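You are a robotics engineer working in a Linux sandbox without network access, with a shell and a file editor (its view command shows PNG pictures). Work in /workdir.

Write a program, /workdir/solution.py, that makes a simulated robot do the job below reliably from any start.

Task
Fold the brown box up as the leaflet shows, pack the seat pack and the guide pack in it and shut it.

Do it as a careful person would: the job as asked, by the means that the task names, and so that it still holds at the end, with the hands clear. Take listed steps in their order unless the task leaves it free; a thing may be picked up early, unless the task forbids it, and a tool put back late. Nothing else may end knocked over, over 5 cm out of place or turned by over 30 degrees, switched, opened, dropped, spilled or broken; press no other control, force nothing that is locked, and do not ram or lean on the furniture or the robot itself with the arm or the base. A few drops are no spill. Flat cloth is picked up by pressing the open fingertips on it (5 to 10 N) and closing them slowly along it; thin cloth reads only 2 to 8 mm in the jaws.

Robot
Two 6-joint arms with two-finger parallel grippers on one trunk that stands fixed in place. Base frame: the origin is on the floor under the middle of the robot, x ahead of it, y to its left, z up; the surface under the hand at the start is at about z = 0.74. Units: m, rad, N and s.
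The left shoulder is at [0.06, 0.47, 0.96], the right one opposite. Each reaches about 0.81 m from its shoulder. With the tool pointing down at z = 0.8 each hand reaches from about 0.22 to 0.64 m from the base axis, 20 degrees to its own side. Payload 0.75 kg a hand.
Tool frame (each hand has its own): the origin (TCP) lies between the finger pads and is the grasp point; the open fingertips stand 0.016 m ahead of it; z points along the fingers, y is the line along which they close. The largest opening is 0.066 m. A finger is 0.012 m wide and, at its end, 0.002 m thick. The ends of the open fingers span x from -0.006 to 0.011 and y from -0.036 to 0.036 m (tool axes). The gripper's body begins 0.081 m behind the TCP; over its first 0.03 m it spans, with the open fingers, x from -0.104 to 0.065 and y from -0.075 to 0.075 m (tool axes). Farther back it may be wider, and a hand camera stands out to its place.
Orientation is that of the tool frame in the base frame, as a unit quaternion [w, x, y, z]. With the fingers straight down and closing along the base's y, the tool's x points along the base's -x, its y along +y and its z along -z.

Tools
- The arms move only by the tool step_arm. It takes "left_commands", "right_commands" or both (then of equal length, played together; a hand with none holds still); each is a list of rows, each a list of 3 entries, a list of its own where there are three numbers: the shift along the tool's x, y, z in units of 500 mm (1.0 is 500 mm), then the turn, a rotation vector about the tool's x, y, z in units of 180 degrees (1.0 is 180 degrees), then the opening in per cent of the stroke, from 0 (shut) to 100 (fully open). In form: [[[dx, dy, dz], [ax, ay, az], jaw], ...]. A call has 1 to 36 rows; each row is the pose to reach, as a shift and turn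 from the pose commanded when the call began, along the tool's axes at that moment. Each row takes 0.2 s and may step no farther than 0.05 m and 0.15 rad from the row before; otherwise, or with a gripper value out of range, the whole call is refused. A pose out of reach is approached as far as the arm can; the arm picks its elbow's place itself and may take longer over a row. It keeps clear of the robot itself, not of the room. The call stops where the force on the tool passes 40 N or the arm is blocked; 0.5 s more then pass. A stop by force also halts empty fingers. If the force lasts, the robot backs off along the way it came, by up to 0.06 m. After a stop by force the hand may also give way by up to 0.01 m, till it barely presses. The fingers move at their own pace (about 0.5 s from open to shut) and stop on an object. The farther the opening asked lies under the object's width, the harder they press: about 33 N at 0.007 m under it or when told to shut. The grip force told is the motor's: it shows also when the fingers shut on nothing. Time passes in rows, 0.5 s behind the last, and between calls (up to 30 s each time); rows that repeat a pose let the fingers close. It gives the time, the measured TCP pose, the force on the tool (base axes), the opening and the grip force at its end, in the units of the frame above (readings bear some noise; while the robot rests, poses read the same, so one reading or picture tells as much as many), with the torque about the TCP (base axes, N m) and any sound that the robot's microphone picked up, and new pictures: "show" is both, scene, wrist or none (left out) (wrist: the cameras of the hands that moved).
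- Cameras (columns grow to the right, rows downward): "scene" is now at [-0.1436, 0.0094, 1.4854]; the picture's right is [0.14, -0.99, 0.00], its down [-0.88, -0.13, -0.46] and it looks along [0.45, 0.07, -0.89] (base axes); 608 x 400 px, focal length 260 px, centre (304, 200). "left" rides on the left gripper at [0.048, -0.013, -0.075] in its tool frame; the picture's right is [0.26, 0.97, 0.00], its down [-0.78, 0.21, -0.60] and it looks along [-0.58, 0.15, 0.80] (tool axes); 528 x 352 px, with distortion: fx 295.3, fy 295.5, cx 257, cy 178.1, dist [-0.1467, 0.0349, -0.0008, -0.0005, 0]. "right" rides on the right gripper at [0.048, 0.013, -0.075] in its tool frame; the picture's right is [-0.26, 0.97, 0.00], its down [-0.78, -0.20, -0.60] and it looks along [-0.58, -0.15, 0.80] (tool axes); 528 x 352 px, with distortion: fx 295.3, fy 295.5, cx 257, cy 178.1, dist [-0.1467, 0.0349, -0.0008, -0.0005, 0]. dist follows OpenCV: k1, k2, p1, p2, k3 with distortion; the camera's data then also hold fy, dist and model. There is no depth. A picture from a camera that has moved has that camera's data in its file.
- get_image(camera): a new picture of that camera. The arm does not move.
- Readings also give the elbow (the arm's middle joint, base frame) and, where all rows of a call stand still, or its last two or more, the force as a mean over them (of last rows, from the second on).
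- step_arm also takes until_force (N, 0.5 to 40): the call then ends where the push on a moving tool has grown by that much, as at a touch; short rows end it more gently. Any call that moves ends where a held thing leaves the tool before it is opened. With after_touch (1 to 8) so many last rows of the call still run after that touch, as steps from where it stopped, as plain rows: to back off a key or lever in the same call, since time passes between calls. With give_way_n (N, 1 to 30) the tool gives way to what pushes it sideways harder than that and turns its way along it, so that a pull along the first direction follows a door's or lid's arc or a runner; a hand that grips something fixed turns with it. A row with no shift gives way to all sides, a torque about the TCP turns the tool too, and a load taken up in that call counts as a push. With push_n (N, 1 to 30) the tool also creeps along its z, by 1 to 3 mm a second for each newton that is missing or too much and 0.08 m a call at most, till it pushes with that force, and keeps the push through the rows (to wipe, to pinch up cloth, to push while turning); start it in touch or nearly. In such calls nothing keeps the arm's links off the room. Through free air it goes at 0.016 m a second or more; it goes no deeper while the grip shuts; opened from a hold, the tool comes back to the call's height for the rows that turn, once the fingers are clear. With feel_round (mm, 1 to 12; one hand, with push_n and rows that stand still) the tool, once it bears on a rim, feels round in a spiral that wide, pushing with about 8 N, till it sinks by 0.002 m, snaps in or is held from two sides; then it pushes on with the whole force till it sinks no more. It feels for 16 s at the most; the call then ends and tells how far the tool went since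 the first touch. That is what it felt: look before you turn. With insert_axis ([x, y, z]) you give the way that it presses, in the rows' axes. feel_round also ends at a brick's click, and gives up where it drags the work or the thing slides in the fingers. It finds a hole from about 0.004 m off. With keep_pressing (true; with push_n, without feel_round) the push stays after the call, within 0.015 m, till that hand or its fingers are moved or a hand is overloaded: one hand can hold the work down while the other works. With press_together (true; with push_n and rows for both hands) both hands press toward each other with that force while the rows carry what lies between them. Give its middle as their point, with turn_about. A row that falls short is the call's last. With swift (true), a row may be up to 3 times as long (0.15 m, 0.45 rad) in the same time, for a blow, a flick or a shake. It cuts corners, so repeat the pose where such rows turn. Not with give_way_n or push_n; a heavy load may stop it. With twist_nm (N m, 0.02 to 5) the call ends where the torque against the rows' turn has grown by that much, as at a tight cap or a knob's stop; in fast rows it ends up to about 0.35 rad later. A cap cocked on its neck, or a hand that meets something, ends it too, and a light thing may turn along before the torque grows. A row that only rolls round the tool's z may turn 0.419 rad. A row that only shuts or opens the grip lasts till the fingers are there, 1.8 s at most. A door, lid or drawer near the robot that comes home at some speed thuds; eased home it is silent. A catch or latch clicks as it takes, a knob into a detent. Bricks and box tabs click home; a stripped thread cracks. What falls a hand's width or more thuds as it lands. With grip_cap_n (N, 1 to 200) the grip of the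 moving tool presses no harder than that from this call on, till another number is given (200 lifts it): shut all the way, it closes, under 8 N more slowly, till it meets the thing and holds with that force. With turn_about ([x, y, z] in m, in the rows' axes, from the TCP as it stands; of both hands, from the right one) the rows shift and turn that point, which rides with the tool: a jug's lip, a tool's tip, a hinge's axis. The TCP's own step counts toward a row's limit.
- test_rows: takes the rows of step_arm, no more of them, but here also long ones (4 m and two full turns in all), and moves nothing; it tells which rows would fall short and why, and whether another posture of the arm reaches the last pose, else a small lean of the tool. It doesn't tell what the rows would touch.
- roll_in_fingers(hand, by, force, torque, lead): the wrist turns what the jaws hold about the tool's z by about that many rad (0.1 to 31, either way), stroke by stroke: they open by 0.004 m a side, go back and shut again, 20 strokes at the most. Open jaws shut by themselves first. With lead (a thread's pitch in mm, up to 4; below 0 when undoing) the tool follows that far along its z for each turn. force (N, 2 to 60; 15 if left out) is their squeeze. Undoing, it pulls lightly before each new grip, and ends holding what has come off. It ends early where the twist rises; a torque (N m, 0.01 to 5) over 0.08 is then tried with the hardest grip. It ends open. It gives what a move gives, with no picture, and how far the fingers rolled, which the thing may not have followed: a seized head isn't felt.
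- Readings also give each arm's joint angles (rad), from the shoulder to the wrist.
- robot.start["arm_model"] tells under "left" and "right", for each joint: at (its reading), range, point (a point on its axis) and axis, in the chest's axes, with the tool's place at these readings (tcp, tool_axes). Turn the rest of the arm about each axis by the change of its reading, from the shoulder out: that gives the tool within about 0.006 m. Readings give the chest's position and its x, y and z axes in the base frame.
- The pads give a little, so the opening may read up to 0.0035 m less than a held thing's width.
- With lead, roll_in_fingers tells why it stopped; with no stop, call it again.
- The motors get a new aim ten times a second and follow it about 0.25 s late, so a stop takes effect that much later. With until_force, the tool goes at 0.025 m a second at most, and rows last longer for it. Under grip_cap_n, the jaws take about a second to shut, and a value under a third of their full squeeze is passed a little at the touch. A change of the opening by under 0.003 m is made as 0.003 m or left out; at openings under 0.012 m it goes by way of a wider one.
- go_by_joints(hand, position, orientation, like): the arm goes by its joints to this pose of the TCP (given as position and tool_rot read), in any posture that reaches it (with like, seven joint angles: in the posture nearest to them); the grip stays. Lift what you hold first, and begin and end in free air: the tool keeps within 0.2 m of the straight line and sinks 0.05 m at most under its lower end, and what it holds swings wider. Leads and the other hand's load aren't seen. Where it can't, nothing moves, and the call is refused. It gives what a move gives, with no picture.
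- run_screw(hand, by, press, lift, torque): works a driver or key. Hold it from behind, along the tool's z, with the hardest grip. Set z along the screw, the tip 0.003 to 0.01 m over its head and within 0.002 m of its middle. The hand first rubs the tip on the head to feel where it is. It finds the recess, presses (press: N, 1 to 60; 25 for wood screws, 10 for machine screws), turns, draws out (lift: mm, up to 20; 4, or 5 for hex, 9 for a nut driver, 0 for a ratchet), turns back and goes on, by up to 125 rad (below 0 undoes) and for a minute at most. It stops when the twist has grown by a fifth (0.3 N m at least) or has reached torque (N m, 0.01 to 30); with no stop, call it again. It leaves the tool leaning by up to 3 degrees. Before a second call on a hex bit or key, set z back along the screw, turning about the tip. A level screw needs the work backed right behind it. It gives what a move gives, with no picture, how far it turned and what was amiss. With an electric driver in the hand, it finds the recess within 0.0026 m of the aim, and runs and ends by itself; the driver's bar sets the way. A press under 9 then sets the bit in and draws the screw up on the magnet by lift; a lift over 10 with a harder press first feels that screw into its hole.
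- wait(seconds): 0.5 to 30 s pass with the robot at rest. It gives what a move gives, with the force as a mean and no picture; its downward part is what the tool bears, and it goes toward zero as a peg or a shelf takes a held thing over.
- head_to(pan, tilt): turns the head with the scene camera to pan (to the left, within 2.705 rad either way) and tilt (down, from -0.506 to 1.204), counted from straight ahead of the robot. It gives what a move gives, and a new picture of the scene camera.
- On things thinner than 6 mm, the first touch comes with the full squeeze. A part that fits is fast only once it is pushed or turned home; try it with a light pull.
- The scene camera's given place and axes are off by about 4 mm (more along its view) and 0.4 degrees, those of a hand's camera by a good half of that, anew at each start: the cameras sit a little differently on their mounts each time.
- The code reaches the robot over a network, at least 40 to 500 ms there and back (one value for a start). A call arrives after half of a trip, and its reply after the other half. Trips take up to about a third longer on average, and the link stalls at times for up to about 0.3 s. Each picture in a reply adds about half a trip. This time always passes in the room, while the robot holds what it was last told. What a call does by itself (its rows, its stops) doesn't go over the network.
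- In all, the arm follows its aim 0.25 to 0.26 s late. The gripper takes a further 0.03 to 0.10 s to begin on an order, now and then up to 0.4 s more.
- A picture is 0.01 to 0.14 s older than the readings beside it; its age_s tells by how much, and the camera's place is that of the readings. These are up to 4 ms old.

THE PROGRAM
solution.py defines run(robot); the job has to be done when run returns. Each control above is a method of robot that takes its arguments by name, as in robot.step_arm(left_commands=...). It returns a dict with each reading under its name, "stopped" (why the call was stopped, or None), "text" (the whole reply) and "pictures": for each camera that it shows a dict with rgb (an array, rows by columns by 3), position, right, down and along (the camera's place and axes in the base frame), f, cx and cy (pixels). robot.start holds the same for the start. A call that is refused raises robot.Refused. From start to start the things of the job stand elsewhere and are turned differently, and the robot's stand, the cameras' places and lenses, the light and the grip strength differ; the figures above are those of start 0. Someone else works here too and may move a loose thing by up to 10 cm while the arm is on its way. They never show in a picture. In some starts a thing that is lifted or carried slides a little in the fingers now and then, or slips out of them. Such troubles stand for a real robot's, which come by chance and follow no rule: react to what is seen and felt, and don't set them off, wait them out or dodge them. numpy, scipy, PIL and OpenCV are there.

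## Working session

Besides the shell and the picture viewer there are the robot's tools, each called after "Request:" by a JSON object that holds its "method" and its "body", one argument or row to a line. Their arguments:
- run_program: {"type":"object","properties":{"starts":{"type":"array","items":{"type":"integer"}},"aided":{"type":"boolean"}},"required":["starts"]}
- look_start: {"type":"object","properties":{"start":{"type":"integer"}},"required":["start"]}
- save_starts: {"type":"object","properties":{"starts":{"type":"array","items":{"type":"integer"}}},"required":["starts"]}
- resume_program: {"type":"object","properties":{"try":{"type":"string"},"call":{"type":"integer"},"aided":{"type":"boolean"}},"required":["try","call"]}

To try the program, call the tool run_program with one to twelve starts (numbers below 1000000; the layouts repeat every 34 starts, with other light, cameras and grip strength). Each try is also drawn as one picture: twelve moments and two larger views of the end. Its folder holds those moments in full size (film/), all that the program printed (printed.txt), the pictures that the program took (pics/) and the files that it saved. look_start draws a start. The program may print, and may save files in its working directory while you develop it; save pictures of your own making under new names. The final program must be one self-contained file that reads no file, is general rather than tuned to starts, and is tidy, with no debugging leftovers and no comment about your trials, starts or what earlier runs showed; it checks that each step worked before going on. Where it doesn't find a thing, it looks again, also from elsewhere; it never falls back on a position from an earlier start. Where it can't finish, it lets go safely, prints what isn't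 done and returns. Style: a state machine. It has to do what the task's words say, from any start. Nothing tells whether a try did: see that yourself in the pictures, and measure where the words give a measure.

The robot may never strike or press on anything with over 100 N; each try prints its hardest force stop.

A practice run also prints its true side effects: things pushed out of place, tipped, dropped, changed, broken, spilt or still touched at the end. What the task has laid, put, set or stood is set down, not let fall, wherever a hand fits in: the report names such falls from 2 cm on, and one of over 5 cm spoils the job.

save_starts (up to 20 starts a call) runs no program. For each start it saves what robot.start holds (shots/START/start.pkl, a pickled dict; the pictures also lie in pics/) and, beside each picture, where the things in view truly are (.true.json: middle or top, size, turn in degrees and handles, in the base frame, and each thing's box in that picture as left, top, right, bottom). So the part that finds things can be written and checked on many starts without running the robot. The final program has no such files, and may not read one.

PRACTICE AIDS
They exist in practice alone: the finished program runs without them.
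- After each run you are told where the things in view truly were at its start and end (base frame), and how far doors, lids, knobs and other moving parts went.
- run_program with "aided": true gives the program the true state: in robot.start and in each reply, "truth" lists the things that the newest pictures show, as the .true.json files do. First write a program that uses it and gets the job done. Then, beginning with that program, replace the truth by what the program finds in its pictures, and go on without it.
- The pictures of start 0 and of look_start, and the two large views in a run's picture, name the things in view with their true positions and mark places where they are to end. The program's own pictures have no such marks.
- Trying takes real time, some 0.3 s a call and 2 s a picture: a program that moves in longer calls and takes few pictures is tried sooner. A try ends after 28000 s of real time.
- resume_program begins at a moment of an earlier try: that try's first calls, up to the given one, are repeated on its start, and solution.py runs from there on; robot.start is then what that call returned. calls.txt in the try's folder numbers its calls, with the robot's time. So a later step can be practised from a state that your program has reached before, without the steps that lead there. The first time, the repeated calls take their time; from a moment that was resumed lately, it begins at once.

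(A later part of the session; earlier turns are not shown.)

Request:
{"method": "resume_program", "body": {
  "try": "028_start17",
  "call": 70,
  "aided": true
}}

```text
start 17: the program crashed; ended at 264 s after 9 calls; force stops 0; side effects: set box is still touched; set box left front ear is still touched; picture: runs/029_start17/film.png
truly, at the start (base frame, m): brown box middle [0.388, 0.015, 0.741], turned 175.0 degrees; seat pack middle [0.349, 0.347, 0.752], turned 72.0 degrees; brown box inside top [0.388, 0.013, 0.743], turned 175.0 degrees; guide pack middle [0.453, 0.274, 0.75], turned -45.0 degrees; brown box right side middle [0.285, 0.024, 0.741], turned to 0.0 degrees (shut 90.0, open 0.0); brown box right back ear middle [0.277, -0.068, 0.741], turned to 0.0 degrees (shut 90.0, open 0.0); brown box back wall middle [0.38, -0.078, 0.741], turned to -0.0 degrees (shut 90.0, open 0.0); brown box right front ear middle [0.293, 0.119, 0.741], turned to -0.0 degrees (shut 90.0, open 0.0); brown box right lid wing middle [0.279, -0.16, 0.741], turned to 0.0 degrees (shut 90.0, open 0.0); brown box front wall middle [0.396, 0.108, 0.741], turned to -0.0 degrees (shut 90.0, open 0.0); brown box lid middle [0.372, -0.166, 0.741], turned to 0.0 degrees (shut 90.0, open 0.0); brown box inner wall middle [0.4, 0.157, 0.741], turned to 0.0 degrees (shut 90.0, open 0.0); brown box wall top middle [0.398, 0.133, 0.741], turned to -0.0 degrees (shut 90.0, open 0.0); brown box left side middle [0.491, 0.006, 0.741], turned to 0.0 degrees (shut 90.0, open 0.0); brown box left back ear middle [0.482, -0.086, 0.741], turned to 0.0 degrees (shut 90.0, open 0.0); brown box left front ear middle [0.498, 0.101, 0.741], turned to -0.0 degrees (shut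 90.0, open 0.0)
truly, at the end (base frame, m): brown box middle [0.395, -0.005, 0.741], turned 180.0 degrees; seat pack middle [0.349, 0.347, 0.752], turned 72.0 degrees; brown box inside top [0.395, -0.007, 0.743], turned 180.0 degrees; guide pack middle [0.453, 0.274, 0.75], turned -45.0 degrees; brown box left front ear middle [0.483, 0.09, 0.762], turned to -9.3 degrees (shut 90.0, open 0.0); brown box back wall middle [0.395, -0.098, 0.741], turned to 0.1 degrees (shut 90.0, open 0.0); brown box right side middle [0.31, -0.005, 0.763], turned to 82.3 degrees (shut 90.0, open 0.0); brown box right back ear middle [0.31, -0.098, 0.763], turned to -1.4 degrees (shut 90.0, open 0.0); brown box front wall middle [0.395, 0.088, 0.742], turned to 0.2 degrees (shut 90.0, open 0.0); brown box left side middle [0.478, -0.005, 0.763], turned to 84.5 degrees (shut 90.0, open 0.0); brown box wall top middle [0.395, 0.113, 0.742], turned to -0.0 degrees (shut 90.0, open 0.0); brown box left back ear middle [0.482, -0.097, 0.762], turned to -9.1 degrees (shut 90.0, open 0.0); brown box inner wall middle [0.395, 0.138, 0.742], turned to -0.0 degrees (shut 90.0, open 0.0); brown box lid middle [0.395, -0.186, 0.742], turned to -0.1 degrees (shut 90.0, open 0.0); brown box right front ear middle [0.31, 0.09, 0.763], turned to -1.2 degrees (shut 90.0, open 0.0); brown box right lid wing middle [0.301, -0.189, 0.742], turned to 0.0 degrees (shut 90.0, open 0.0)
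truly, parts that move: brown box right side turns from 90 (shut) to 0 (open) degrees: 0 at the start, 0 to 138.7 on the way, 82.3 at the end; brown box right back ear turns from 90 (shut) to 0 (open) degrees: 0 at the start, -9 to 0.2 on the way, -1.4 at the end; brown box back wall turns from 90 (shut) to 0 (open) degrees: -0 at the start, -0 to 0.2 on the way, 0.1 at the end; brown box right front ear turns from 90 (shut) to 0 (open) degrees: -0 at the start, -9 to -0 on the way, -1.2 at the end; brown box right lid wing turns from 90 (shut) to 0 (open) degrees: 0 at the start, 0 to 0.1 on the way, 0 at the end; brown box front wall turns from 90 (shut) to 0 (open) degrees: -0 at the start, -0 to 0.8 on the way, 0.2 at the end; brown box lid turns from 90 (shut) to 0 (open) degrees: 0 at the start, -0.2 to 0 on the way, -0.1 at the end; brown box inner wall turns from 90 (shut) to 0 (open) degrees: 0 at the start, 0 to 0 on the way, -0 at the end
Traceback (most recent call last):
  File "solution.py", line 399, in run
    for s in '+-': ear(g,h,'fb'[f<0]+'ear'+s)
                   ~~~^^^^^^^^^^^^^^^^^^^^^^^
  File "solution.py", line 392, in ear
    turn(g,h,name,(s*108.5,f*100),(-s,0,0),(0,f,0),top,hold,85,{side:min(86,g.box.ang[side])})
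    ~~~~^^^^^^^^^^^^^^^^^^^^^^^^^^^^^^^^^^^^^^^^^^^^^^^^^^^^^^^^^^^^^^^^^^^^^^^^^^^^^^^^^^^^^^
  File "solution.py", line 388, in turn
    g.play({h:[row(a,0) for a in np.linspace(a0,top,int((top-a0)/7)+2)[1:]]+[row(top,0)]}); g.wait(hold); say(g,'  top',[h])
    ~~~~~~^^^^^^^^^^^^^^^^^^^^^^^^^^^^^^^^^^^^^^^^^^^^^^^^^^^^^^^^^^^^^^^^^^^^^^^^^^^^^^^^
  File "solution.py", line 296, in w
    try: return _f(*a,**k)
                ~~^^^^^^^^
  File "solution.py", line 157, in play
    if e>1e-3: raise Short('unreachable %s %.3f'%(h,e))
               ^^^^^^^^^^^^^^^^^^^^^^^^^^^^^^^^^^^^^^^^
<run_path>.Short: unreachable left 0.006
```

```bash
cd /workdir; cat $(ls -dt runs/*/ | head -1)out.txt | cut -c1-150
```

```text
77 held  r[-3.8 -35.3 3.8] F[0 0 -13] |17| box 395 -5 -0.2 side+ 85 fear+ -9 bear+ -9 side- 82 fear- -1 bear- -1
79 gripped fear+  l[87.9 101.6 17.1] F[-2 1 0] w1.9 g29 |12| box 395 -5 0.0 
```

```bash
cd /workdir; ls; ls dev dev/x; wc -l dev/*.py; cat dev/lib0.py
```

```text
__pycache__
dev
pics
runs
shots
solution.py
start0
dev:
cal17.pkl
calib.py
exp.py
geo.py
half.npy
lagp.py
lib0.py
lib1.py
mk.sh
model.py
mont.py
ops.py
poses.npy
view.py
vis0.py
wr.py
x

dev/x:
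e1.py
e10.py
e11.py
e12.py
e13.py
e2.py
e3.py
e4.py
e5.py
e6.py
e7.py
e8.py
e9.py
   21 dev/calib.py
   32 dev/exp.py
   32 dev/geo.py
   13 dev/lagp.py
   99 dev/lib0.py
  122 dev/lib1.py
   59 dev/model.py
   13 dev/mont.py
   80 dev/ops.py
   49 dev/view.py
  107 dev/vis0.py
   13 dev/wr.py
  640 total
import numpy as np, cv2, time, json, pickle, os
from scipy.spatial.transform import Rotation as Rot
def qR(q): return Rot.from_quat([q[1],q[2],q[3],q[0]]).as_matrix()
def Rq(R):
    q=Rot.from_matrix(R).as_quat(); return [float(q[3]),float(q[0]),float(q[1]),float(q[2])]
def unit(v):
    v=np.array(v,float); return v/np.linalg.norm(v)
def frame(z,x):
    z=unit(z); x=np.array(x,float); x=unit(x-z*(x@z)); return np.column_stack([x,np.cross(z,x),z])
CAM={'left':(np.array([0.048,-0.013,-0.075]),np.array([[0.26,0.97,0.0],[-0.78,0.21,-0.60],[-0.58,0.15,0.80]])),
     'right':(np.array([0.048,0.013,-0.075]),np.array([[-0.26,0.97,0.0],[-0.78,-0.20,-0.60],[-0.58,-0.15,0.80]]))}
def cam_pose(hand,pos,along,down):
    along=unit(along); down=np.array(down,float); down=unit(down-along*(down@along)); right=np.cross(down,along)
    W=np.array([right,down,along])
    R=W.T@CAM[hand][1]
    u,s,vt=np.linalg.svd(R); R=u@vt
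    return np.array(pos)-R@CAM[hand][0],R
HANDS=('left','right')
class Log:
    """wraps the robot: records calls and replies"""
    def __init__(s,robot):
        s.robot=robot; s.start=robot.start; s.Refused=robot.Refused; s.f=open('log.pkl','wb'); s.n=0; s.tag=''
        pickle.dump(('start',{},robot.start,''),s.f); s.f.flush()
    def __getattr__(s,name):
        fn=getattr(s.robot,name)
        def call(**k):
            r=fn(**k); s.n+=1
            pickle.dump((name,k,r,s.tag),s.f); s.f.flush()
            return r
        return call
class Bot:
    def __init__(s,robot):
        s.r=Log(robot); s.last=robot.start
        s.cmd={h:s.meas(h) for h in HANDS}; s.jaw={h:100. for h in HANDS}
    def meas(s,h): return np.array(s.last[h+'_position']),qR(s.last[h+'_tool_rot'])
    def go(s,h,p,R,**k):
        s.last=s.r.go_by_joints(hand=h,position=[float(v) for v in p],orientation=Rq(R),**k); s.cmd[h]=(np.array(p,float),R); return s.last
    def rows(s,paths,**k):
        """paths: hand -> list of (p,R,jaw), absolute, one per row"""
        n=max(len(v) for v in paths.values())
        for a in range(0,n,36):
            kw=dict(k); new={}
            for h,P in paths.items():
                P=(list(P)+[P[-1]]*(n-len(P)))[a:a+36]
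                p0,R0=s.cmd[h]
                kw[h+'_commands']=[[(R0.T@(p-p0)/0.5).tolist(),(Rot.from_matrix(R0.T@R).as_rotvec()/np.pi).tolist(),float(j)] for p,R,j in P]
                new[h]=P[-1]
            s.last=s.r.step_arm(**kw)
            for h,(p,R,j) in new.items(): s.cmd[h]=(np.array(p,float),R); s.jaw[h]=j
            if s.last['stopped']: print('STOP',s.last['stopped']); break
        return s.last
    def line(s,h,p,R=None,jaw=None,step=0.03,turn=0.12,start=None):
        p0,R0,j0=start or (*s.cmd[h],s.jaw[h])
        p=np.array(p,float); R=R0 if R is None else R; jaw=j0 if jaw is None else jaw
        rv=Rot.from_matrix(R0.T@R).as_rotvec()
        n=max(1,int(np.ceil(max(np.linalg.norm(p-p0)/step,np.linalg.norm(rv)/turn))))
        return [(p0+(p-p0)*i/n,R0@Rot.from_rotvec(rv*i/n).as_matrix(),j0+(jaw-j0)*i/n) for i in range(1,n+1)]
    def move(s,h,p,R=None,jaw=None,step=0.03,turn=0.12,**k):
        return s.rows({h:s.line(h,p,R,jaw,step,turn)},**k)
    def rep(s,h,tag=''):
        p,R=s.meas(h); pc,Rc=s.cmd[h]
        print(tag,h,'t',s.last['time_s'],'p',p.round(4),'meas-cmd mm',((p-pc)*1e3).round(1),'deg',np.degrees(Rot.from_matrix(R@Rc.T).as_rotvec()).round(1),'F',s.last[h+'_contact_force'],'M',s.last[h+'_moment'],'w',s.last[h+'_width'])
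def Rz(a): return Rot.from_euler('z',a,degrees=True).as_matrix()
def Rx(a): return Rot.from_euler('x',a,degrees=True).as_matrix()
def Ry(a): return Rot.from_euler('y',a,degrees=True).as_matrix()
DOWN=frame([0,0,-1],[-1,0,0])
np.set_printoptions(suppress=True,linewidth=200)
IDX=[0,1,3,4,5,6]
def wrap(a): return (a+np.pi)%(2*np.pi)-np.pi
class Kin:
    def __init__(s,start,h):
        m=start['arm_model'][h]; o=np.array(start['chest position']); A=np.array(start['chest axes']).T
        s.at=np.array(m['at'])[IDX]; s.lim=np.array(m['range'])[IDX]
        s.pt=np.array(m['point'])[IDX]@A.T+o; s.ax=np.array([unit(a) for a in np.array(m['axis'])[IDX]@A.T])
        s.tcp=A@m['tcp']+o; u,_,vt=np.linalg.svd(A@np.array(m['tool_axes']).T); s.R=u@vt
        p,R,J,P=s.fk(np.zeros(6)); A=J[3:].T; up=A[0]*np.sign(A[0][2])
        s.B=frame(up,np.cross(A[1],up)); s.sg=np.sign([A[0]@up,1,A[2]@A[1],A[3]@up,A[4]@A[1],A[5]@up])
        s.o=P[1]; s.hand=R.T@(p-P[4]); s.R0=s.B.T@R; e=s.B.T@(P[2]-P[1])
        s.l1=np.linalg.norm(e); s.bend=np.arctan2(e[0],e[2]); s.l2=np.linalg.norm(P[4]-P[2])
    def fk(s,q):
        R=np.eye(3); t=np.zeros(3); P=[];A=[]
        for j in range(6):
            p=R@s.pt[j]+t; a=R@s.ax[j]; P.append(p);A.append(a)
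            Rj=cv2.Rodrigues(a*(q[j]-s.at[j]))[0]; R=Rj@R; t=Rj@(t-p)+p
        p=R@s.tcp+t; P=np.array(P);A=np.array(A)
        return p,R@s.R,np.vstack([np.cross(A,p-P).T,A.T]),P
    def sols(s,p,R):
        w=s.B.T@(p-R@s.hand-s.o); r=np.hypot(w[0],w[1]); d=np.hypot(r,w[2]); miss=max(0,d-s.l1-s.l2); d-=miss
        a=np.arctan2(w[1],w[0]); t=np.arctan2(r,w[2])
        u=t-np.arccos(np.clip((s.l1**2+d*d-s.l2**2)/(2*s.l1*d),-1,1)); f=t+np.arccos(np.clip((s.l2**2+d*d-s.l1**2)/(2*s.l2*d),-1,1))
        M=cv2.Rodrigues(np.array([0,-f,0]))[0]@cv2.Rodrigues(np.array([0,0,-a]))[0]@s.B.T@R@s.R0.T
        b=np.arccos(np.clip(M[2,2],-1,1)); x=np.arctan2(M[1,2],M[0,2]); y=np.arctan2(M[2,1],-M[2,0])
        return [wrap(np.array([a,u-s.bend,f-u+s.bend,x+k,b*(-1 if k else 1),y+k]))*s.sg for k in (0,np.pi)],miss
    def ik(s,p,R,q):
        S,miss=s.sols(p,R); q=min(S,key=lambda c:np.abs(wrap(c-q)).sum()) if q is not None else min(S,key=lambda c:abs(c[3])+9*(abs(c[5])>3))
        return q,miss+0.2*np.maximum(np.maximum(s.lim[:,0]-q,q-s.lim[:,1]),0).sum()
def quiet():
    import sys
    sys.stdout.flush(); sys.stdout=open('out.txt','w',buffering=1)
```

```bash
cd /workdir; cat dev/lib1.py
```

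```text
import re
KP=np.array([135.,215.,220.,30.,68.,20.])
PRESS=np.array([1,.2,.5,1,1,1])
TIP=np.array([0.003,0,0.0172])
def rv(R): return cv2.Rodrigues(R)[0].ravel()
def ex(v): return cv2.Rodrigues(np.array(v,float))[0]
class Short(Exception): pass
def six(F): return np.r_[F,np.zeros(6-len(F))]
class Arm:
    def __init__(s,start,h):
        s.h=h; s.K=Kin(start,h); s.dq=np.zeros(6); s.read(start); s.cmd=(s.p,s.R); s.jaw=100.
        s.lo=np.radians([-.25,.0,-.2,-.3,-.3,-.4]); s.hi=np.radians([.25,.5,.8,.3,.35,.4]); s.side=np.zeros(6); s.goal=s.q; s.F=np.zeros(3)
    def read(s,r):
        h=s.h; s.p=np.array(r[h+'_position']); s.R=qR(r[h+'_tool_rot']); s.width=r[h+'_width']; s.grip=r[h+'_gripper_force']
        q=np.array(r[h+'_joint angles'])[IDX]; p,R,J,_=s.K.fk(q)
        W=np.r_[[1/1e-4]*3,[1/1.5e-3]*3]; A=np.vstack([J*W[:,None],np.eye(6)/1e-3])
        s.q=q+np.linalg.lstsq(A,np.r_[W*np.r_[s.p-p,rv(s.R@R.T)],np.zeros(6)],rcond=None)[0]
    def pose(s,q=None):
        """true pose, origin at the middle of the fingertips"""
        p,R,_,_=s.K.fk((s.q if q is None else q)+s.dq); return p+R@TIP,R
    def solve(s,p,R,q=None):
        q,e=s.K.ik(p-R@TIP,R,None if q is None else q+s.dq); return q-s.dq,e
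    def band(s,q):
        """middle and half width of the lag that friction and sag leave in each joint"""
        hi=s.hi.copy(); hi[1]+=0.077*(s.K.l1*np.sin(q[1]+s.K.bend)+s.K.l2*np.sin(q[1]+q[2])); return (s.lo+hi)/2,(hi-s.lo)/2
    def lag(s): return s.q-s.K.ik(*s.cmd,s.q)[0]
    def force(s):
        """force that the tip exerts, from the joint lag beyond mid-friction"""
        p,R,J,_=s.K.fk(s.q+s.dq); Jt=J[:3]+np.cross(J[3:].T,R@TIP).T
        mid,half=s.band(s.q); e=s.lag()-mid; w=1/(half*KP)
        return np.linalg.lstsq(Jt.T*w[:,None],-e*KP*w,rcond=None)[0]
class Rig:
    def __init__(s,robot):
        s.r=Log(robot); s.last=robot.start; s.arm={h:Arm(robot.start,h) for h in HANDS}; s.truth={}; s.take(robot.start)
    def take(s,r):
        if 'left_position' in r:
            s.last=r
            for a in s.arm.values(): a.read(r)
        s.truth={t['name'].replace('brown box ',''):t for t in r.get('truth',[])}
        return r
    def go(s,h,p,R,seed=None):
        a=s.arm[h]; q,e=a.solve(p,R,seed)
        if e>1e-3: raise Short('unreachable %s %.3f'%(h,e))
        pc,Rc,_,_=a.K.fk(q-a.band(q)[0]); like=np.insert(q,2,0.)
        for i in range(3):
            r=s.take(s.r.go_by_joints(hand=h,position=pc.tolist(),orientation=Rq(Rc),like=like.tolist()))
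            if not r['stopped']: break
            print('go stopped',r['stopped'])
            if 'left the tool' not in r['stopped']: a.cmd=(a.p,a.R); a.goal=a.q; a.F=np.zeros(3); raise Short(r['stopped'])
        a.cmd=(pc,Rc); a.goal=q; a.side=np.zeros(6); a.F=np.zeros(3)
    def play(s,paths,learn=False,**k):
        """paths: hand -> list of (p,R,jaw,F): true tip pose, opening in per cent, force to exert"""
        n=max(len(v) for v in paths.values()); C={}
        for h,P in paths.items():
            a=s.arm[h]; q=a.q if learn or not a.F.any() else a.goal; out=[]; q0=a.q
            for p,R,jaw,F in list(P)+[P[-1]]*(n-len(P)):
                q2,e=a.solve(p,R,q)
                if e>1e-3: raise Short('unreachable %s %.3f'%(h,e))
                a.side=np.clip((q2-q)/np.radians(0.3),-1,1)*PRESS if F[2]<-1 else np.clip(a.side+(q2-q)/np.radians(0.12),-1,1); q=q2
                pt,Rt,J,_=a.K.fk(q+a.dq); Jt=J[:3]+np.cross(J[3:].T,Rt@TIP).T
                mid,half=a.band(q); qc=q-mid+a.side*half+np.vstack([Jt,J[3:]]).T@six(F)/KP
                out.append((*a.K.fk(qc)[:2],jaw))
            a.goal=q; a.F=six(F); C[h]=(out,q-q0)
        rows={h:[] for h in C}; prev={h:(*s.arm[h].cmd,s.arm[h].jaw) for h in C}
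        for i in range(n):
            m=max(int(max(np.linalg.norm(C[h][0][i][0]-prev[h][0])/0.049,np.linalg.norm(rv(C[h][0][i][1]@prev[h][1].T))/0.148))+1 for h in C)
            for h in C:
                (p0,R0,j0),(p,R,j)=prev[h],C[h][0][i]
                rows[h]+=[(p0+(p-p0)*t/m,ex(rv(R@R0.T)*t/m)@R0,j) for t in range(1,m+1)]; prev[h]=(p,R,j)
        for o in HANDS:
            if o not in rows and s.arm[o].F.any(): rows[o]=[(*s.arm[o].cmd,s.arm[o].jaw)]*len(rows[h])
        i=0; again=0
        while i<len(rows[h]):
            kw=dict(k); n=min(36,len(rows[h])-i)
            for o in rows:
                a=s.arm[o]; p0,R0=a.cmd; P=rows[o][i:i+n]
                if o not in C and not again: continue
                kw[o+'_commands']=[[(R0.T@(p-p0)/0.5).tolist(),(rv(R0.T@R)/np.pi).tolist(),float(j)] for p,R,j in P]
                a.cmd=P[-1][:2]; a.jaw=P[-1][2]
            r=s.take(s.r.step_arm(**kw)); i+=n
            if r['stopped'] or 'out of reach' in r['text']:
                for o in (HANDS if r['stopped'] else C): a=s.arm[o]; a.cmd=(a.p,a.R)
                m=re.search(r'in row (\d+).*left the tool',r['stopped'] or '')
                if m and again<4:
                    again+=1; i=max(i-n,i-n+int(m[1])-2); print('left',end=' ')
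                    for o in rows: p,R,j=rows[o][i]; p0,R0=s.arm[o].cmd; rows[o].insert(i,((p+p0)/2,ex(rv(R@R0.T)/2)@R0,j))
                    continue
                for o in (HANDS if r['stopped'] else C): a=s.arm[o]; a.goal=a.q; a.F=np.zeros(6); a.side=np.zeros(6)
                raise Short(str(r['stopped'])+' '+' '.join(l for l in r['text'].split('\n') if 'out of reach' in l))
        if learn:
            for h in C:
                a=s.arm[h]; e=a.lag()
                for j in range(6):
                    if abs(C[h][1][j])>np.radians(.6) and abs(a.side[j])==1 and a.side[j]*C[h][1][j]>0 and (j not in(3,5) or abs(a.q[4])>.5):
                        b=a.lo if a.side[j]>0 else a.hi; mid,half=a.band(a.q); b[j]+=0.3*np.clip(e[j]-mid[j]+a.side[j]*half[j],-.005,.005)
        return r
    def line(s,h,p,R=None,jaw=None,F=(0,0,0),step=0.02,turn=0.1,start=None,hold=0):
        a=s.arm[h]; p0,R0,j0,F0=start or (*a.pose(a.goal),a.jaw,a.F)
        p=np.array(p,float); R=R0 if R is None else R; jaw=j0 if jaw is None else jaw; F=six(F); F0=six(F0)
        w=rv(R@R0.T); n=max(1,int(np.ceil(max(np.linalg.norm(p-p0)/step,np.linalg.norm(w)/turn,np.linalg.norm(F-F0)/4))))
        return [(p0+(p-p0)*i/n,ex(w*i/n)@R0,jaw,F0+(F-F0)*i/n) for i in list(range(1,n+1))+[n]*hold]
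    def move(s,h,p,R=None,jaw=None,F=(0,0,0),step=0.02,turn=0.1,learn=False,hold=0,**k):
        return s.play({h:s.line(h,p,R,jaw,F,step,turn,hold=hold)},learn=learn,**k)
    def swing(s,h,p,R,jaw=None,start=None):
        a=s.arm[h]; q0=a.solve(*start[:2])[0] if start else a.goal; q1,e=a.solve(p,R)
        if e>1e-3: raise Short('unreachable %s %.3f'%(h,e))
        n=int(max(np.abs(q1-q0).max()/.12,np.linalg.norm(p-a.pose(q0)[0])/.035))+1
        return [(*a.pose(q0+(q1-q0)*i/n),a.jaw if jaw is None else jaw,np.zeros(3)) for i in range(1,n+1)]
    def travel(s,h,p,R,jaw=None,up=.83,out=.13,**k):
        """up, out to the hand's own side, turn there, and back in"""
        a=s.arm[h]; p0,R0=a.pose(a.goal); sg=1 if h=='left' else -1
        hi=lambda x:np.array([x[0],x[1],max(x[2],up)]); rows=s.line(h,hi(p0),R0)
        if np.abs(a.solve(p,R)[0]-a.goal)[3:].max()>.5:
            far=lambda x:np.array([x[0],sg*max(sg*x[1],out+.05),max(x[2],up+.04)])
            rows+=s.line(h,far(p0),R0,start=rows[-1],step=.035); rows+=s.swing(h,far(p),R,jaw,start=rows[-1])
        rows+=s.line(h,hi(p),R,jaw,start=rows[-1],step=.035); rows+=s.line(h,p,R,jaw,start=rows[-1])
        return s.play({h:rows},**k)
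    def look(s,cam): return s.take(s.r.get_image(camera=cam))['pictures'][cam]
    def wait(s,t): s.take(s.r.wait(seconds=t))
def lean(az,tilt,roll):
    """fingers pointing down and by tilt toward azimuth az; roll: azimuth of the tool's -x when upright"""
    a=np.radians(az); return ex(np.radians(tilt)*np.array([np.sin(a),-np.cos(a),0]))@Rz(roll)@DOWN
```

```bash
cd /workdir; cat dev/model.py dev/exp.py dev/mk.sh
```

```text
def _panels():
    def sym(p): return p+[(-u,v) for u,v in p[::-1]]
    P={'base':(None,(0,0),(1,0),sym([(81.5,-71.6),(81.5,71.6)])),
       'front':('base',(0,71.6),(1,0),sym([(83,71.6),(83,114.6)])),
       'top':('front',(0,114.6),(1,0),sym([(78.9,114.6),(78.5,121.4)])),
       'inner':('top',(0,121.4),(1,0),sym([(78.5,121.4),(76.1,161.4),(62.5,161.4),(60,164.3),(30,164.3),(27.5,161.4)])),
       'back':('base',(0,-71.6),(-1,0),sym([(81.1,-114.5),(81.1,-71.6)])),
       'lid':('back',(0,-114.5),(-1,0),sym([(77.5,-247.6),(77,-114.5)])),
       'flap':('lid',(0,-247.6),(-1,0),sym([(60.3,-282.1),(72.2,-247.6)]))}
    for s,n in ((1,'+'),(-1,'-')):
        m=lambda p:[(s*u,v) for u,v in p][::s]
        P['side'+n]=('base',(s*81.5,0),(0,-s),m([(81.5,-68.2),(124.5,-68.2),(124.5,68.2),(81.5,68.2)]))
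        P['fear'+n]=('side'+n,(0,68.2),(1,0),m([(84.7,68.2),(122.5,68.2),(122.5,103.1),(112.7,123.1),(84.7,123.1)]))
        P['bear'+n]=('side'+n,(0,-68.2),(-1,0),m([(84.7,-119.3),(112.3,-119.3),(122.5,-99.3),(122.5,-68.2),(84.7,-68.2)]))
        P['wing'+n]=('lid',(s*77,0),(0,-s),m([(77,-241),(111.6,-227.4),(111.6,-160.1),(104.3,-145.5),(97.1,-134.6),(88.8,-125.7),(77,-121.5)]))
    return {k:(a,np.array([*b,0])*1e-3,np.array([*c,0.]),np.c_[d,np.zeros(len(d))]*1e-3) for k,(a,b,c,d) in P.items()}
PANELS=_panels(); THICK=0.003; TABLE=0.74
NAMES={'front':'front wall','top':'wall top','inner':'inner wall','back':'back wall','lid':'lid','flap':'lid flap','side+':'left side','side-':'right side','fear+':'left front ear','fear-':'right front ear','bear+':'left back ear','bear-':'right back ear','wing+':'left lid wing','wing-':'right lid wing'}
class Box:
    def __init__(s,x,y,yaw,ang=None): s.x,s.y,s.yaw=x,y,yaw; s.ang=dict.fromkeys(PANELS,0.); s.ang.update(ang or {}); s.z=TABLE+THICK/2; s.tilt=np.eye(3)
    def copy(s,**k):
        b=Box(s.x,s.y,s.yaw,s.ang); b.z=s.z; b.tilt=s.tilt; return b
    def bent(s,ang):
        b=s.copy(); b.ang.update(ang); return b
    @property
    def R(s): return s.tilt@Rz(s.yaw)
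    def frame(s,n):
        par,piv,ax,_=PANELS[n]
        if par is None: return s.R,np.array([s.x,s.y,s.z])
        R,t=s.frame(par); Rj=ex(ax*np.radians(s.ang[n])); return R@Rj,t+R@(piv-Rj@piv)
    def at(s,u,v,w=0,n='base'):
        R,t=s.frame(n); return t+R@(np.array([u,v,w])*1e-3)
    def loc(s,p): return s.R.T@(p-[s.x,s.y,s.z])*1e3
    def slabs(s):
        out={}
        for n,(_,_,_,poly) in PANELS.items():
            R,t=s.frame(n); out[n]=np.r_[poly+[0,0,THICK/2],poly-[0,0,THICK/2]]@R.T+t
        return out
def cuboid(x,y,z): return np.array([(a,b,c) for a in x for b in y for c in z],float)
def hand_parts(h,width):
    w=width*500; P={}
    for sg in (1,-1):
        P['finger%+d'%sg]=np.vstack([cuboid(x,[sg*(w+y[0]),sg*(w+y[1])],[z]) for z,x,y in [(0,(-6,5),(0,2)),(-48,(-21,14),(3,23)),(-70,(-31,24),(5,27)),(-97,(-25,15),(6,27))]])
    P['rail']=cuboid((-34,24),(-75,75),(-130,-97)); c=13 if h=='right' else -13
    P['cam']=cuboid((24,60),(c-11,c+11),(-102,-82)); P['bigcam']=cuboid((-109,-45),(-24,24),(-158,-106)); P['bracket']=cuboid((-45,-30),(-15,15),(-150,-115)); P['wrist']=cuboid((-35,25),(-27,27),(-235,-130))
    return {k:v*1e-3 for k,v in P.items()}
def truth_box(T,prev=None):
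    b=T['brown box']; out=Box(b['centre'][0],b['centre'][1],b['yaw']-180,prev.ang if prev else None)
    for k,n in NAMES.items():
        if n in T: out.ang[k]=T[n]['now']
    A=[];B=[]
    for k,n in NAMES.items():
        if n in T and k in('front','back','side+','side-'): A.append(PANELS[k][1]); B.append(T[n]['pivot'])
    if len(A)>=3:
        A=np.array(A+[[0,0,0]]);B=np.array(B+[b['centre']]); R=Rot.align_vectors(B-B.mean(0),A-A.mean(0))[0].as_matrix(); t=B.mean(0)-R@A.mean(0)
        y=np.degrees(np.arctan2(R[1,0],R[0,0])); out.yaw+=np.clip((y-out.yaw+180)%360-180,-.5,.5); out.x,out.y=t[:2]
        if b['tilt']>0: out.tilt=R@Rz(-out.yaw); out.z=t[2]
    out.yaw=(out.yaw+180)%360-180
    return out
import re
KEEP=('cmd','goal','side','F','lo','hi','jaw','dq')
def setup(robot,start=17):
    quiet(); g=Rig(robot); cal=CAL
    for h in HANDS: g.arm[h].dq=np.array(cal[h][:6])
    g.box=None; g.said={}
    if STATE:
        n,arms,ang=pickle.loads(STATE); g.r.n=n
        for h in HANDS: g.arm[h].__dict__.update(arms[h])
        g.box=Box(0,0,0,ang)
    f=open('states.pkl','wb')
    def keep():
        upd(g); pickle.dump((g.r.n,{h:{k:getattr(a,k) for k in KEEP} for h,a in g.arm.items()},g.box.ang),f); f.flush()
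    for name in ('go','play','look','wait'):
        def w(*a,_f=getattr(g,name),**k):
            try: return _f(*a,**k)
            finally: keep()
        setattr(g,name,w)
    upd(g)
    if not STATE:
        for h,y in (('left',.25),('right',-.25)): g.go(h,np.array([.36,y,.97]),DOWN)
    return g
def upd(g):
    if 'brown box' in g.truth: g.box=truth_box(g.truth,g.box)
    return g.box
def say(g,tag,hs=HANDS,angs=None):
    b=upd(g); g.r.tag=tag; t=''
    for h in hs:
        a=g.arm[h]; t+=' %s%s F%s'%(h[0],b.loc(a.pose()[0]).round(1),(b.R.T@a.force()).round().astype(int))+(' w%.1f g%.0f'%(a.width*1e3,a.grip) if a.jaw<100 and a.width>.001 else '')+' |%d|'%np.linalg.norm(g.last[h+'_contact_force'])
    tilt=g.truth.get('brown box',{}).get('tilt',-1)
    print(g.r.n,tag,re.sub(r' +',' ',t).replace('[ ','['),'box %.0f %.0f %.1f'%(b.x*1e3,b.y*1e3,b.yaw)+(' tilt%d'%tilt if tilt else ''),' '.join('%s %.0f'%(k,v) for k,v in b.ang.items() if abs(v-g.said.get(k,0))>1 or k in (angs or ())),*[l for l in g.last['text'].split('\n') if 'sound' in l or 'heard' in l])
    g.said.update({k:v for k,v in b.ang.items() if abs(v-g.said.get(k,0))>1})
#!/bin/bash
# mk.sh experiment.py start [run call]
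cd /workdir; cat dev/lib0.py dev/lib1.py dev/model.py dev/exp.py dev/ops.py > solution.py
python3 - "$@" >> solution.py <<'PY'
import pickle,sys
a=sys.argv; c=pickle.load(open('dev/cal%s.pkl'%(a[2] if len(a)>2 else 17),'rb')); print('CAL=',{h:v.round(5).tolist() for h,v in c.items()})
st=None
if len(a)>4:
    f=open('runs/%s/states.pkl'%a[3],'rb')
    while True:
        s=pickle.load(f)
        if s[0]==int(a[4]): st=pickle.dumps(s); break
print('STATE=',st)
PY
cat $1 >> solution.py; python3 -m py_compile solution.py && echo ok
```

```bash
cd /workdir; cat dev/ops.py dev/x/e12.py dev/x/e13.py
```

```text
Z=np.array([0,0,1.])
def sd(a): return np.sin(np.radians(a))
def cd(a): return np.cos(np.radians(a))
class Pinch:
    """one hand: inner fingertip on the parent panel, outer finger lifts the panel"""
    def __init__(s,b,panel,t,W,flip,psi):
        par,piv,ax,_=PANELS[panel]; R,o=b.frame(par); s.ax=R@ax; s.O=o+R@(piv+abs(ax)*t*1e-3); s.S=np.cross(Z,s.ax); s.W=W; s.psi=psi
        s.R0=ex(np.radians(psi)*np.cross(Z,R@abs(ax)))@frame(-Z,flip*(R@abs(ax)))
    def inner(s,d,th): return np.array([-d,1.0+2*sd(max(th,0))+5.5*abs(sd(s.psi))*cd(th)])
    def edge(s,a): return np.array([s.W*cd(a)+1.5*sd(a),s.W*sd(a)-1.5*cd(a)])
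    def c(s,a,d,th): return (s.edge(a)-s.inner(d,th))@[-sd(th),cd(th)]
    def width(s,a,d,th):
        I=s.inner(d,th); e=np.array([cd(th),sd(th)]); n=np.array([sd(a),-cd(a)])
        if a-th<85: return (s.edge(a)-I)@e-0.079*max(s.c(a,d,th),0)
        return (1.5-n@I)/(n@e)
    def row(s,d,th,w,lead=0,N=0,up=0,f=0):
        M=s.inner(d,th)+w/2*np.array([cd(th),sd(th)])
        return s.O+(s.S*M[0]+Z*(M[1]+up))*1e-3,ex(s.ax*np.radians(th))@s.R0,float(np.clip((w-2-lead)/.66,0,100)),np.r_[-Z*N-s.S*f,np.cross(-s.S*w/2e3*cd(th),-Z*N)]
def stage(g,h,panel,t,W,flip,psi,a0,target,thmax=36,hold=0,N=17,f=7,gap=5,cap=10.5,verbose=False):
    A=g.arm[h]; P=Pinch(upd(g),panel,t,W,flip,psi); th0=-1.8 if a0<10 else -1
    d=min(68-gap-P.edge(a0)[0],W-2); w0=P.width(a0,d,th0); wo=min(68,P.edge(a0)[0]+d+gap+2)
    if a0>5: f,cap=4,8
    p,R,j,_=P.row(d,th0,wo)
    g.travel(h,p+Z*max(.012,W*sd(a0)*1e-3+.008),R,j,up=.81,learn=True,grip_cap_n=cap)
    rows=g.line(h,p,R,j,step=.005)+[P.row(d,th0,wo,0,N*k) for k in (.3,.6,1,1)]; g.play({h:rows})
    if verbose: say(g,'down d %.1f'%d,[h])
    P.O+=Z*(A.pose()[0]-p)[2]
    lead=lambda th,a:float(np.clip((60-(a-th))/3,1,16)); push=lambda th,a:min(f,max(4,f-(th-10)/2.5))*float(np.clip((45-(a-th))/20,0,1))
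    l,f0=lead(th0,a0),push(th0,a0)
    g.play({h:[P.row(d,th0,w,l*k,N,0,f0*m) for w,k,m in ((wo-3,0,0),(w0,0,0),(w0,.3,.3),(w0,1,.6),(w0,1,1),(w0,1,1),(w0,1,1))]})
    if verbose: say(g,'closed w0 %.1f'%w0,[h])
    path=[(th0,w0,a0)]; c0=P.c(a0,d,th0); a=a0
    for th in np.linspace(th0,thmax,19)[1:]:
        aa=np.arange(a,th+90,.25); a=aa[np.argmin([abs(P.c(x,d,th)-c0) for x in aa])]; path.append((th,P.width(a,d,th),a))
        if a>=target: break
    n=len(path)
    if a-th>36 and a<target: path+=[(th,P.width(x,d,th),x) for x in np.linspace(a,target,int((target-a)/5)+2)[1:]]
    rows=[P.row(d,th,w,lead(th,a),N,0,push(th,a)) for th,w,a in path]
    for i,k,c in ((0,8,cap),(8,n,8),(n,len(rows),13)):
        if rows[i:k]:
            g.play({h:rows[i:k]},grip_cap_n=c)
            if verbose: say(g,'  th %.0f w %.1f a %.0f'%path[:k][-1],[h])
    if hold: g.wait(hold)
    say(g,'%s d %.0f th %.0f w %.1f a %.0f'%(panel,d,*path[-1]),[h])
    th=path[-1][0]; w=A.width*1e3+2
    g.play({h:[P.row(d,th,x,0,N*.6) for x in np.linspace(w,68,int((68-w)/4)+2)[1:]]+[P.row(d,th,68,0,N*k,up) for k,up in ((.6,0),(.3,0),(0,3),(0,12),(0,30),(0,50))]}); say(g,'  released',[h])
def fold(g,h,panel,t,W,flip,psi,rest,top,hold,**k):
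    for i in range(6):
        a0=upd(g).ang[panel]
        if a0>rest: return True
        try: stage(g,h,panel,t,W,flip,psi,a0,top if a0>45 else 115,hold=hold if a0>45 else 0,**k)
        except Short as e:
            print(e); A=g.arm[h]; g.move(h,A.pose()[0]+Z*.004,jaw=100,hold=3); g.move(h,A.pose()[0]+Z*.05)
def sgn(g,h): return 1 if (h=='left')==(abs(g.box.yaw)<90) else -1
def hold(g,h,u,v,tilt=28,N=18,panel='base',look=False):
    """both open fingertips press on the floor of the box; the hand leans toward its own side"""
    b=upd(g); s=sgn(g,h); A=g.arm[h]; R=b.R@Rx(-s*tilt)@Rz(-90*s if look else 90*s)@DOWN; p=b.at(u,v,1+5.7*sd(tilt))
    g.travel(h,p+Z*.012,R,100,learn=True)
    rows=g.line(h,p,R,step=.005); rows+=g.line(h,p,R,F=-Z*N,start=rows[-1],hold=1); g.play({h:rows})
def lift(g,h,dz=.07):
    A=g.arm[h]; p,R=A.pose(); rows=g.line(h,p,R); rows+=g.line(h,p+Z*.01,R,start=rows[-1],step=.005); rows+=g.line(h,p+Z*dz,R,start=rows[-1]); g.play({h:rows})
def drag(g,h,x,y,yaw,N=10):
    b=upd(g); A=g.arm[h]; p,R=A.pose(); T=Rz(yaw-b.yaw); p2=np.array([x,y,b.z])+T@(p-b.at(0,0)); R2=T@R; off=np.zeros(3); w=np.zeros(3)
    for i in range(3):
        g.move(h,p2+off,ex(w)@R2,F=-Z*N,step=.008,turn=.04,hold=1); e=p2-A.pose()[0]; e[2]=0; er=rv(R2@A.pose()[1].T)*Z
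        if np.linalg.norm(e)<.004 and abs(er[2])<.02: break
        off+=e; w+=er
    g.move(h,*A.pose(),F=-Z*N,hold=1)
def turn(g,h,panel,at,zdir,xdir,top,hold,back,pose={},clear=.035,jaw=45):
    """grip a panel by its faces and swing it about its crease"""
    b=upd(g).bent(pose); a0=b.ang[panel]; Rl=frame(zdir,xdir)
    def row(a,j,off=0,b=b):
        c=b.bent({panel:a}); R=c.frame(panel)[0]@Rl; return c.at(*at,0,panel)-R[:,2]*off,R,j,np.zeros(3)
    p,R,_,_=row(a0,jaw,clear); g.travel(h,p,R,jaw,learn=True,grip_cap_n=25)
    rows=g.line(h,*row(a0,jaw)[:3],step=.008)+[row(a0,0)]*6; g.play({h:rows}); say(g,'gripped '+panel,[h])
    g.play({h:[row(a,0) for a in np.linspace(a0,top,int((top-a0)/7)+2)[1:]]+[row(top,0)]}); g.wait(hold); say(g,'  top',[h])
    g.play({h:[row(a,0) for a in np.linspace(top,back,int((top-back)/7)+2)[1:]]+[row(back,jaw*.7)]*3+[row(back,jaw*.7,o) for o in (.01,.02,.035,.05)]}); say(g,'  off',[h])
def ear(g,h,name,top=147,hold=10):
    s=1 if name[-1]=='+' else -1; f=1 if name[0]=='f' else -1; side='side'+name[-1]
    turn(g,h,name,(s*108.5,f*100),(-s,0,0),(0,f,0),top,hold,85,{side:min(86,g.box.ang[side])})
def run(robot):
    g=setup(robot); h='right'; A=g.arm[h]
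    hold(g,h,0,0,tilt=10,N=10,look=True); drag(g,h,.415,-.11,0); say(g,'drag',[h]); lift(g,h); g.look('scene')
    for panel in ('side+','side-'): fold(g,h,panel,-20,43,-1,0,74,141,30,verbose=True)
    g.travel(h,np.array([.36,-.25,.92]),DOWN,show='both')
def run(robot):
    g=setup(robot); g.look('scene')
    for h,o,f,y,yaw in (('left','right',1,0,8),('right','left',-1,-.01,-8)):
        hold(g,o,0,-40*f,N=10); drag(g,o,.385,y,yaw); g.move(o,*g.arm[o].pose(),F=-Z*14,hold=1,show='scene'); say(g,'held',[o])
        for s in '+-': ear(g,h,'fb'[f<0]+'ear'+s)
        g.travel(h,np.array([.36,.25*f,.92]),DOWN); lift(g,o)
    g.travel('left',np.array([.36,.25,.92]),DOWN,show='both')
```

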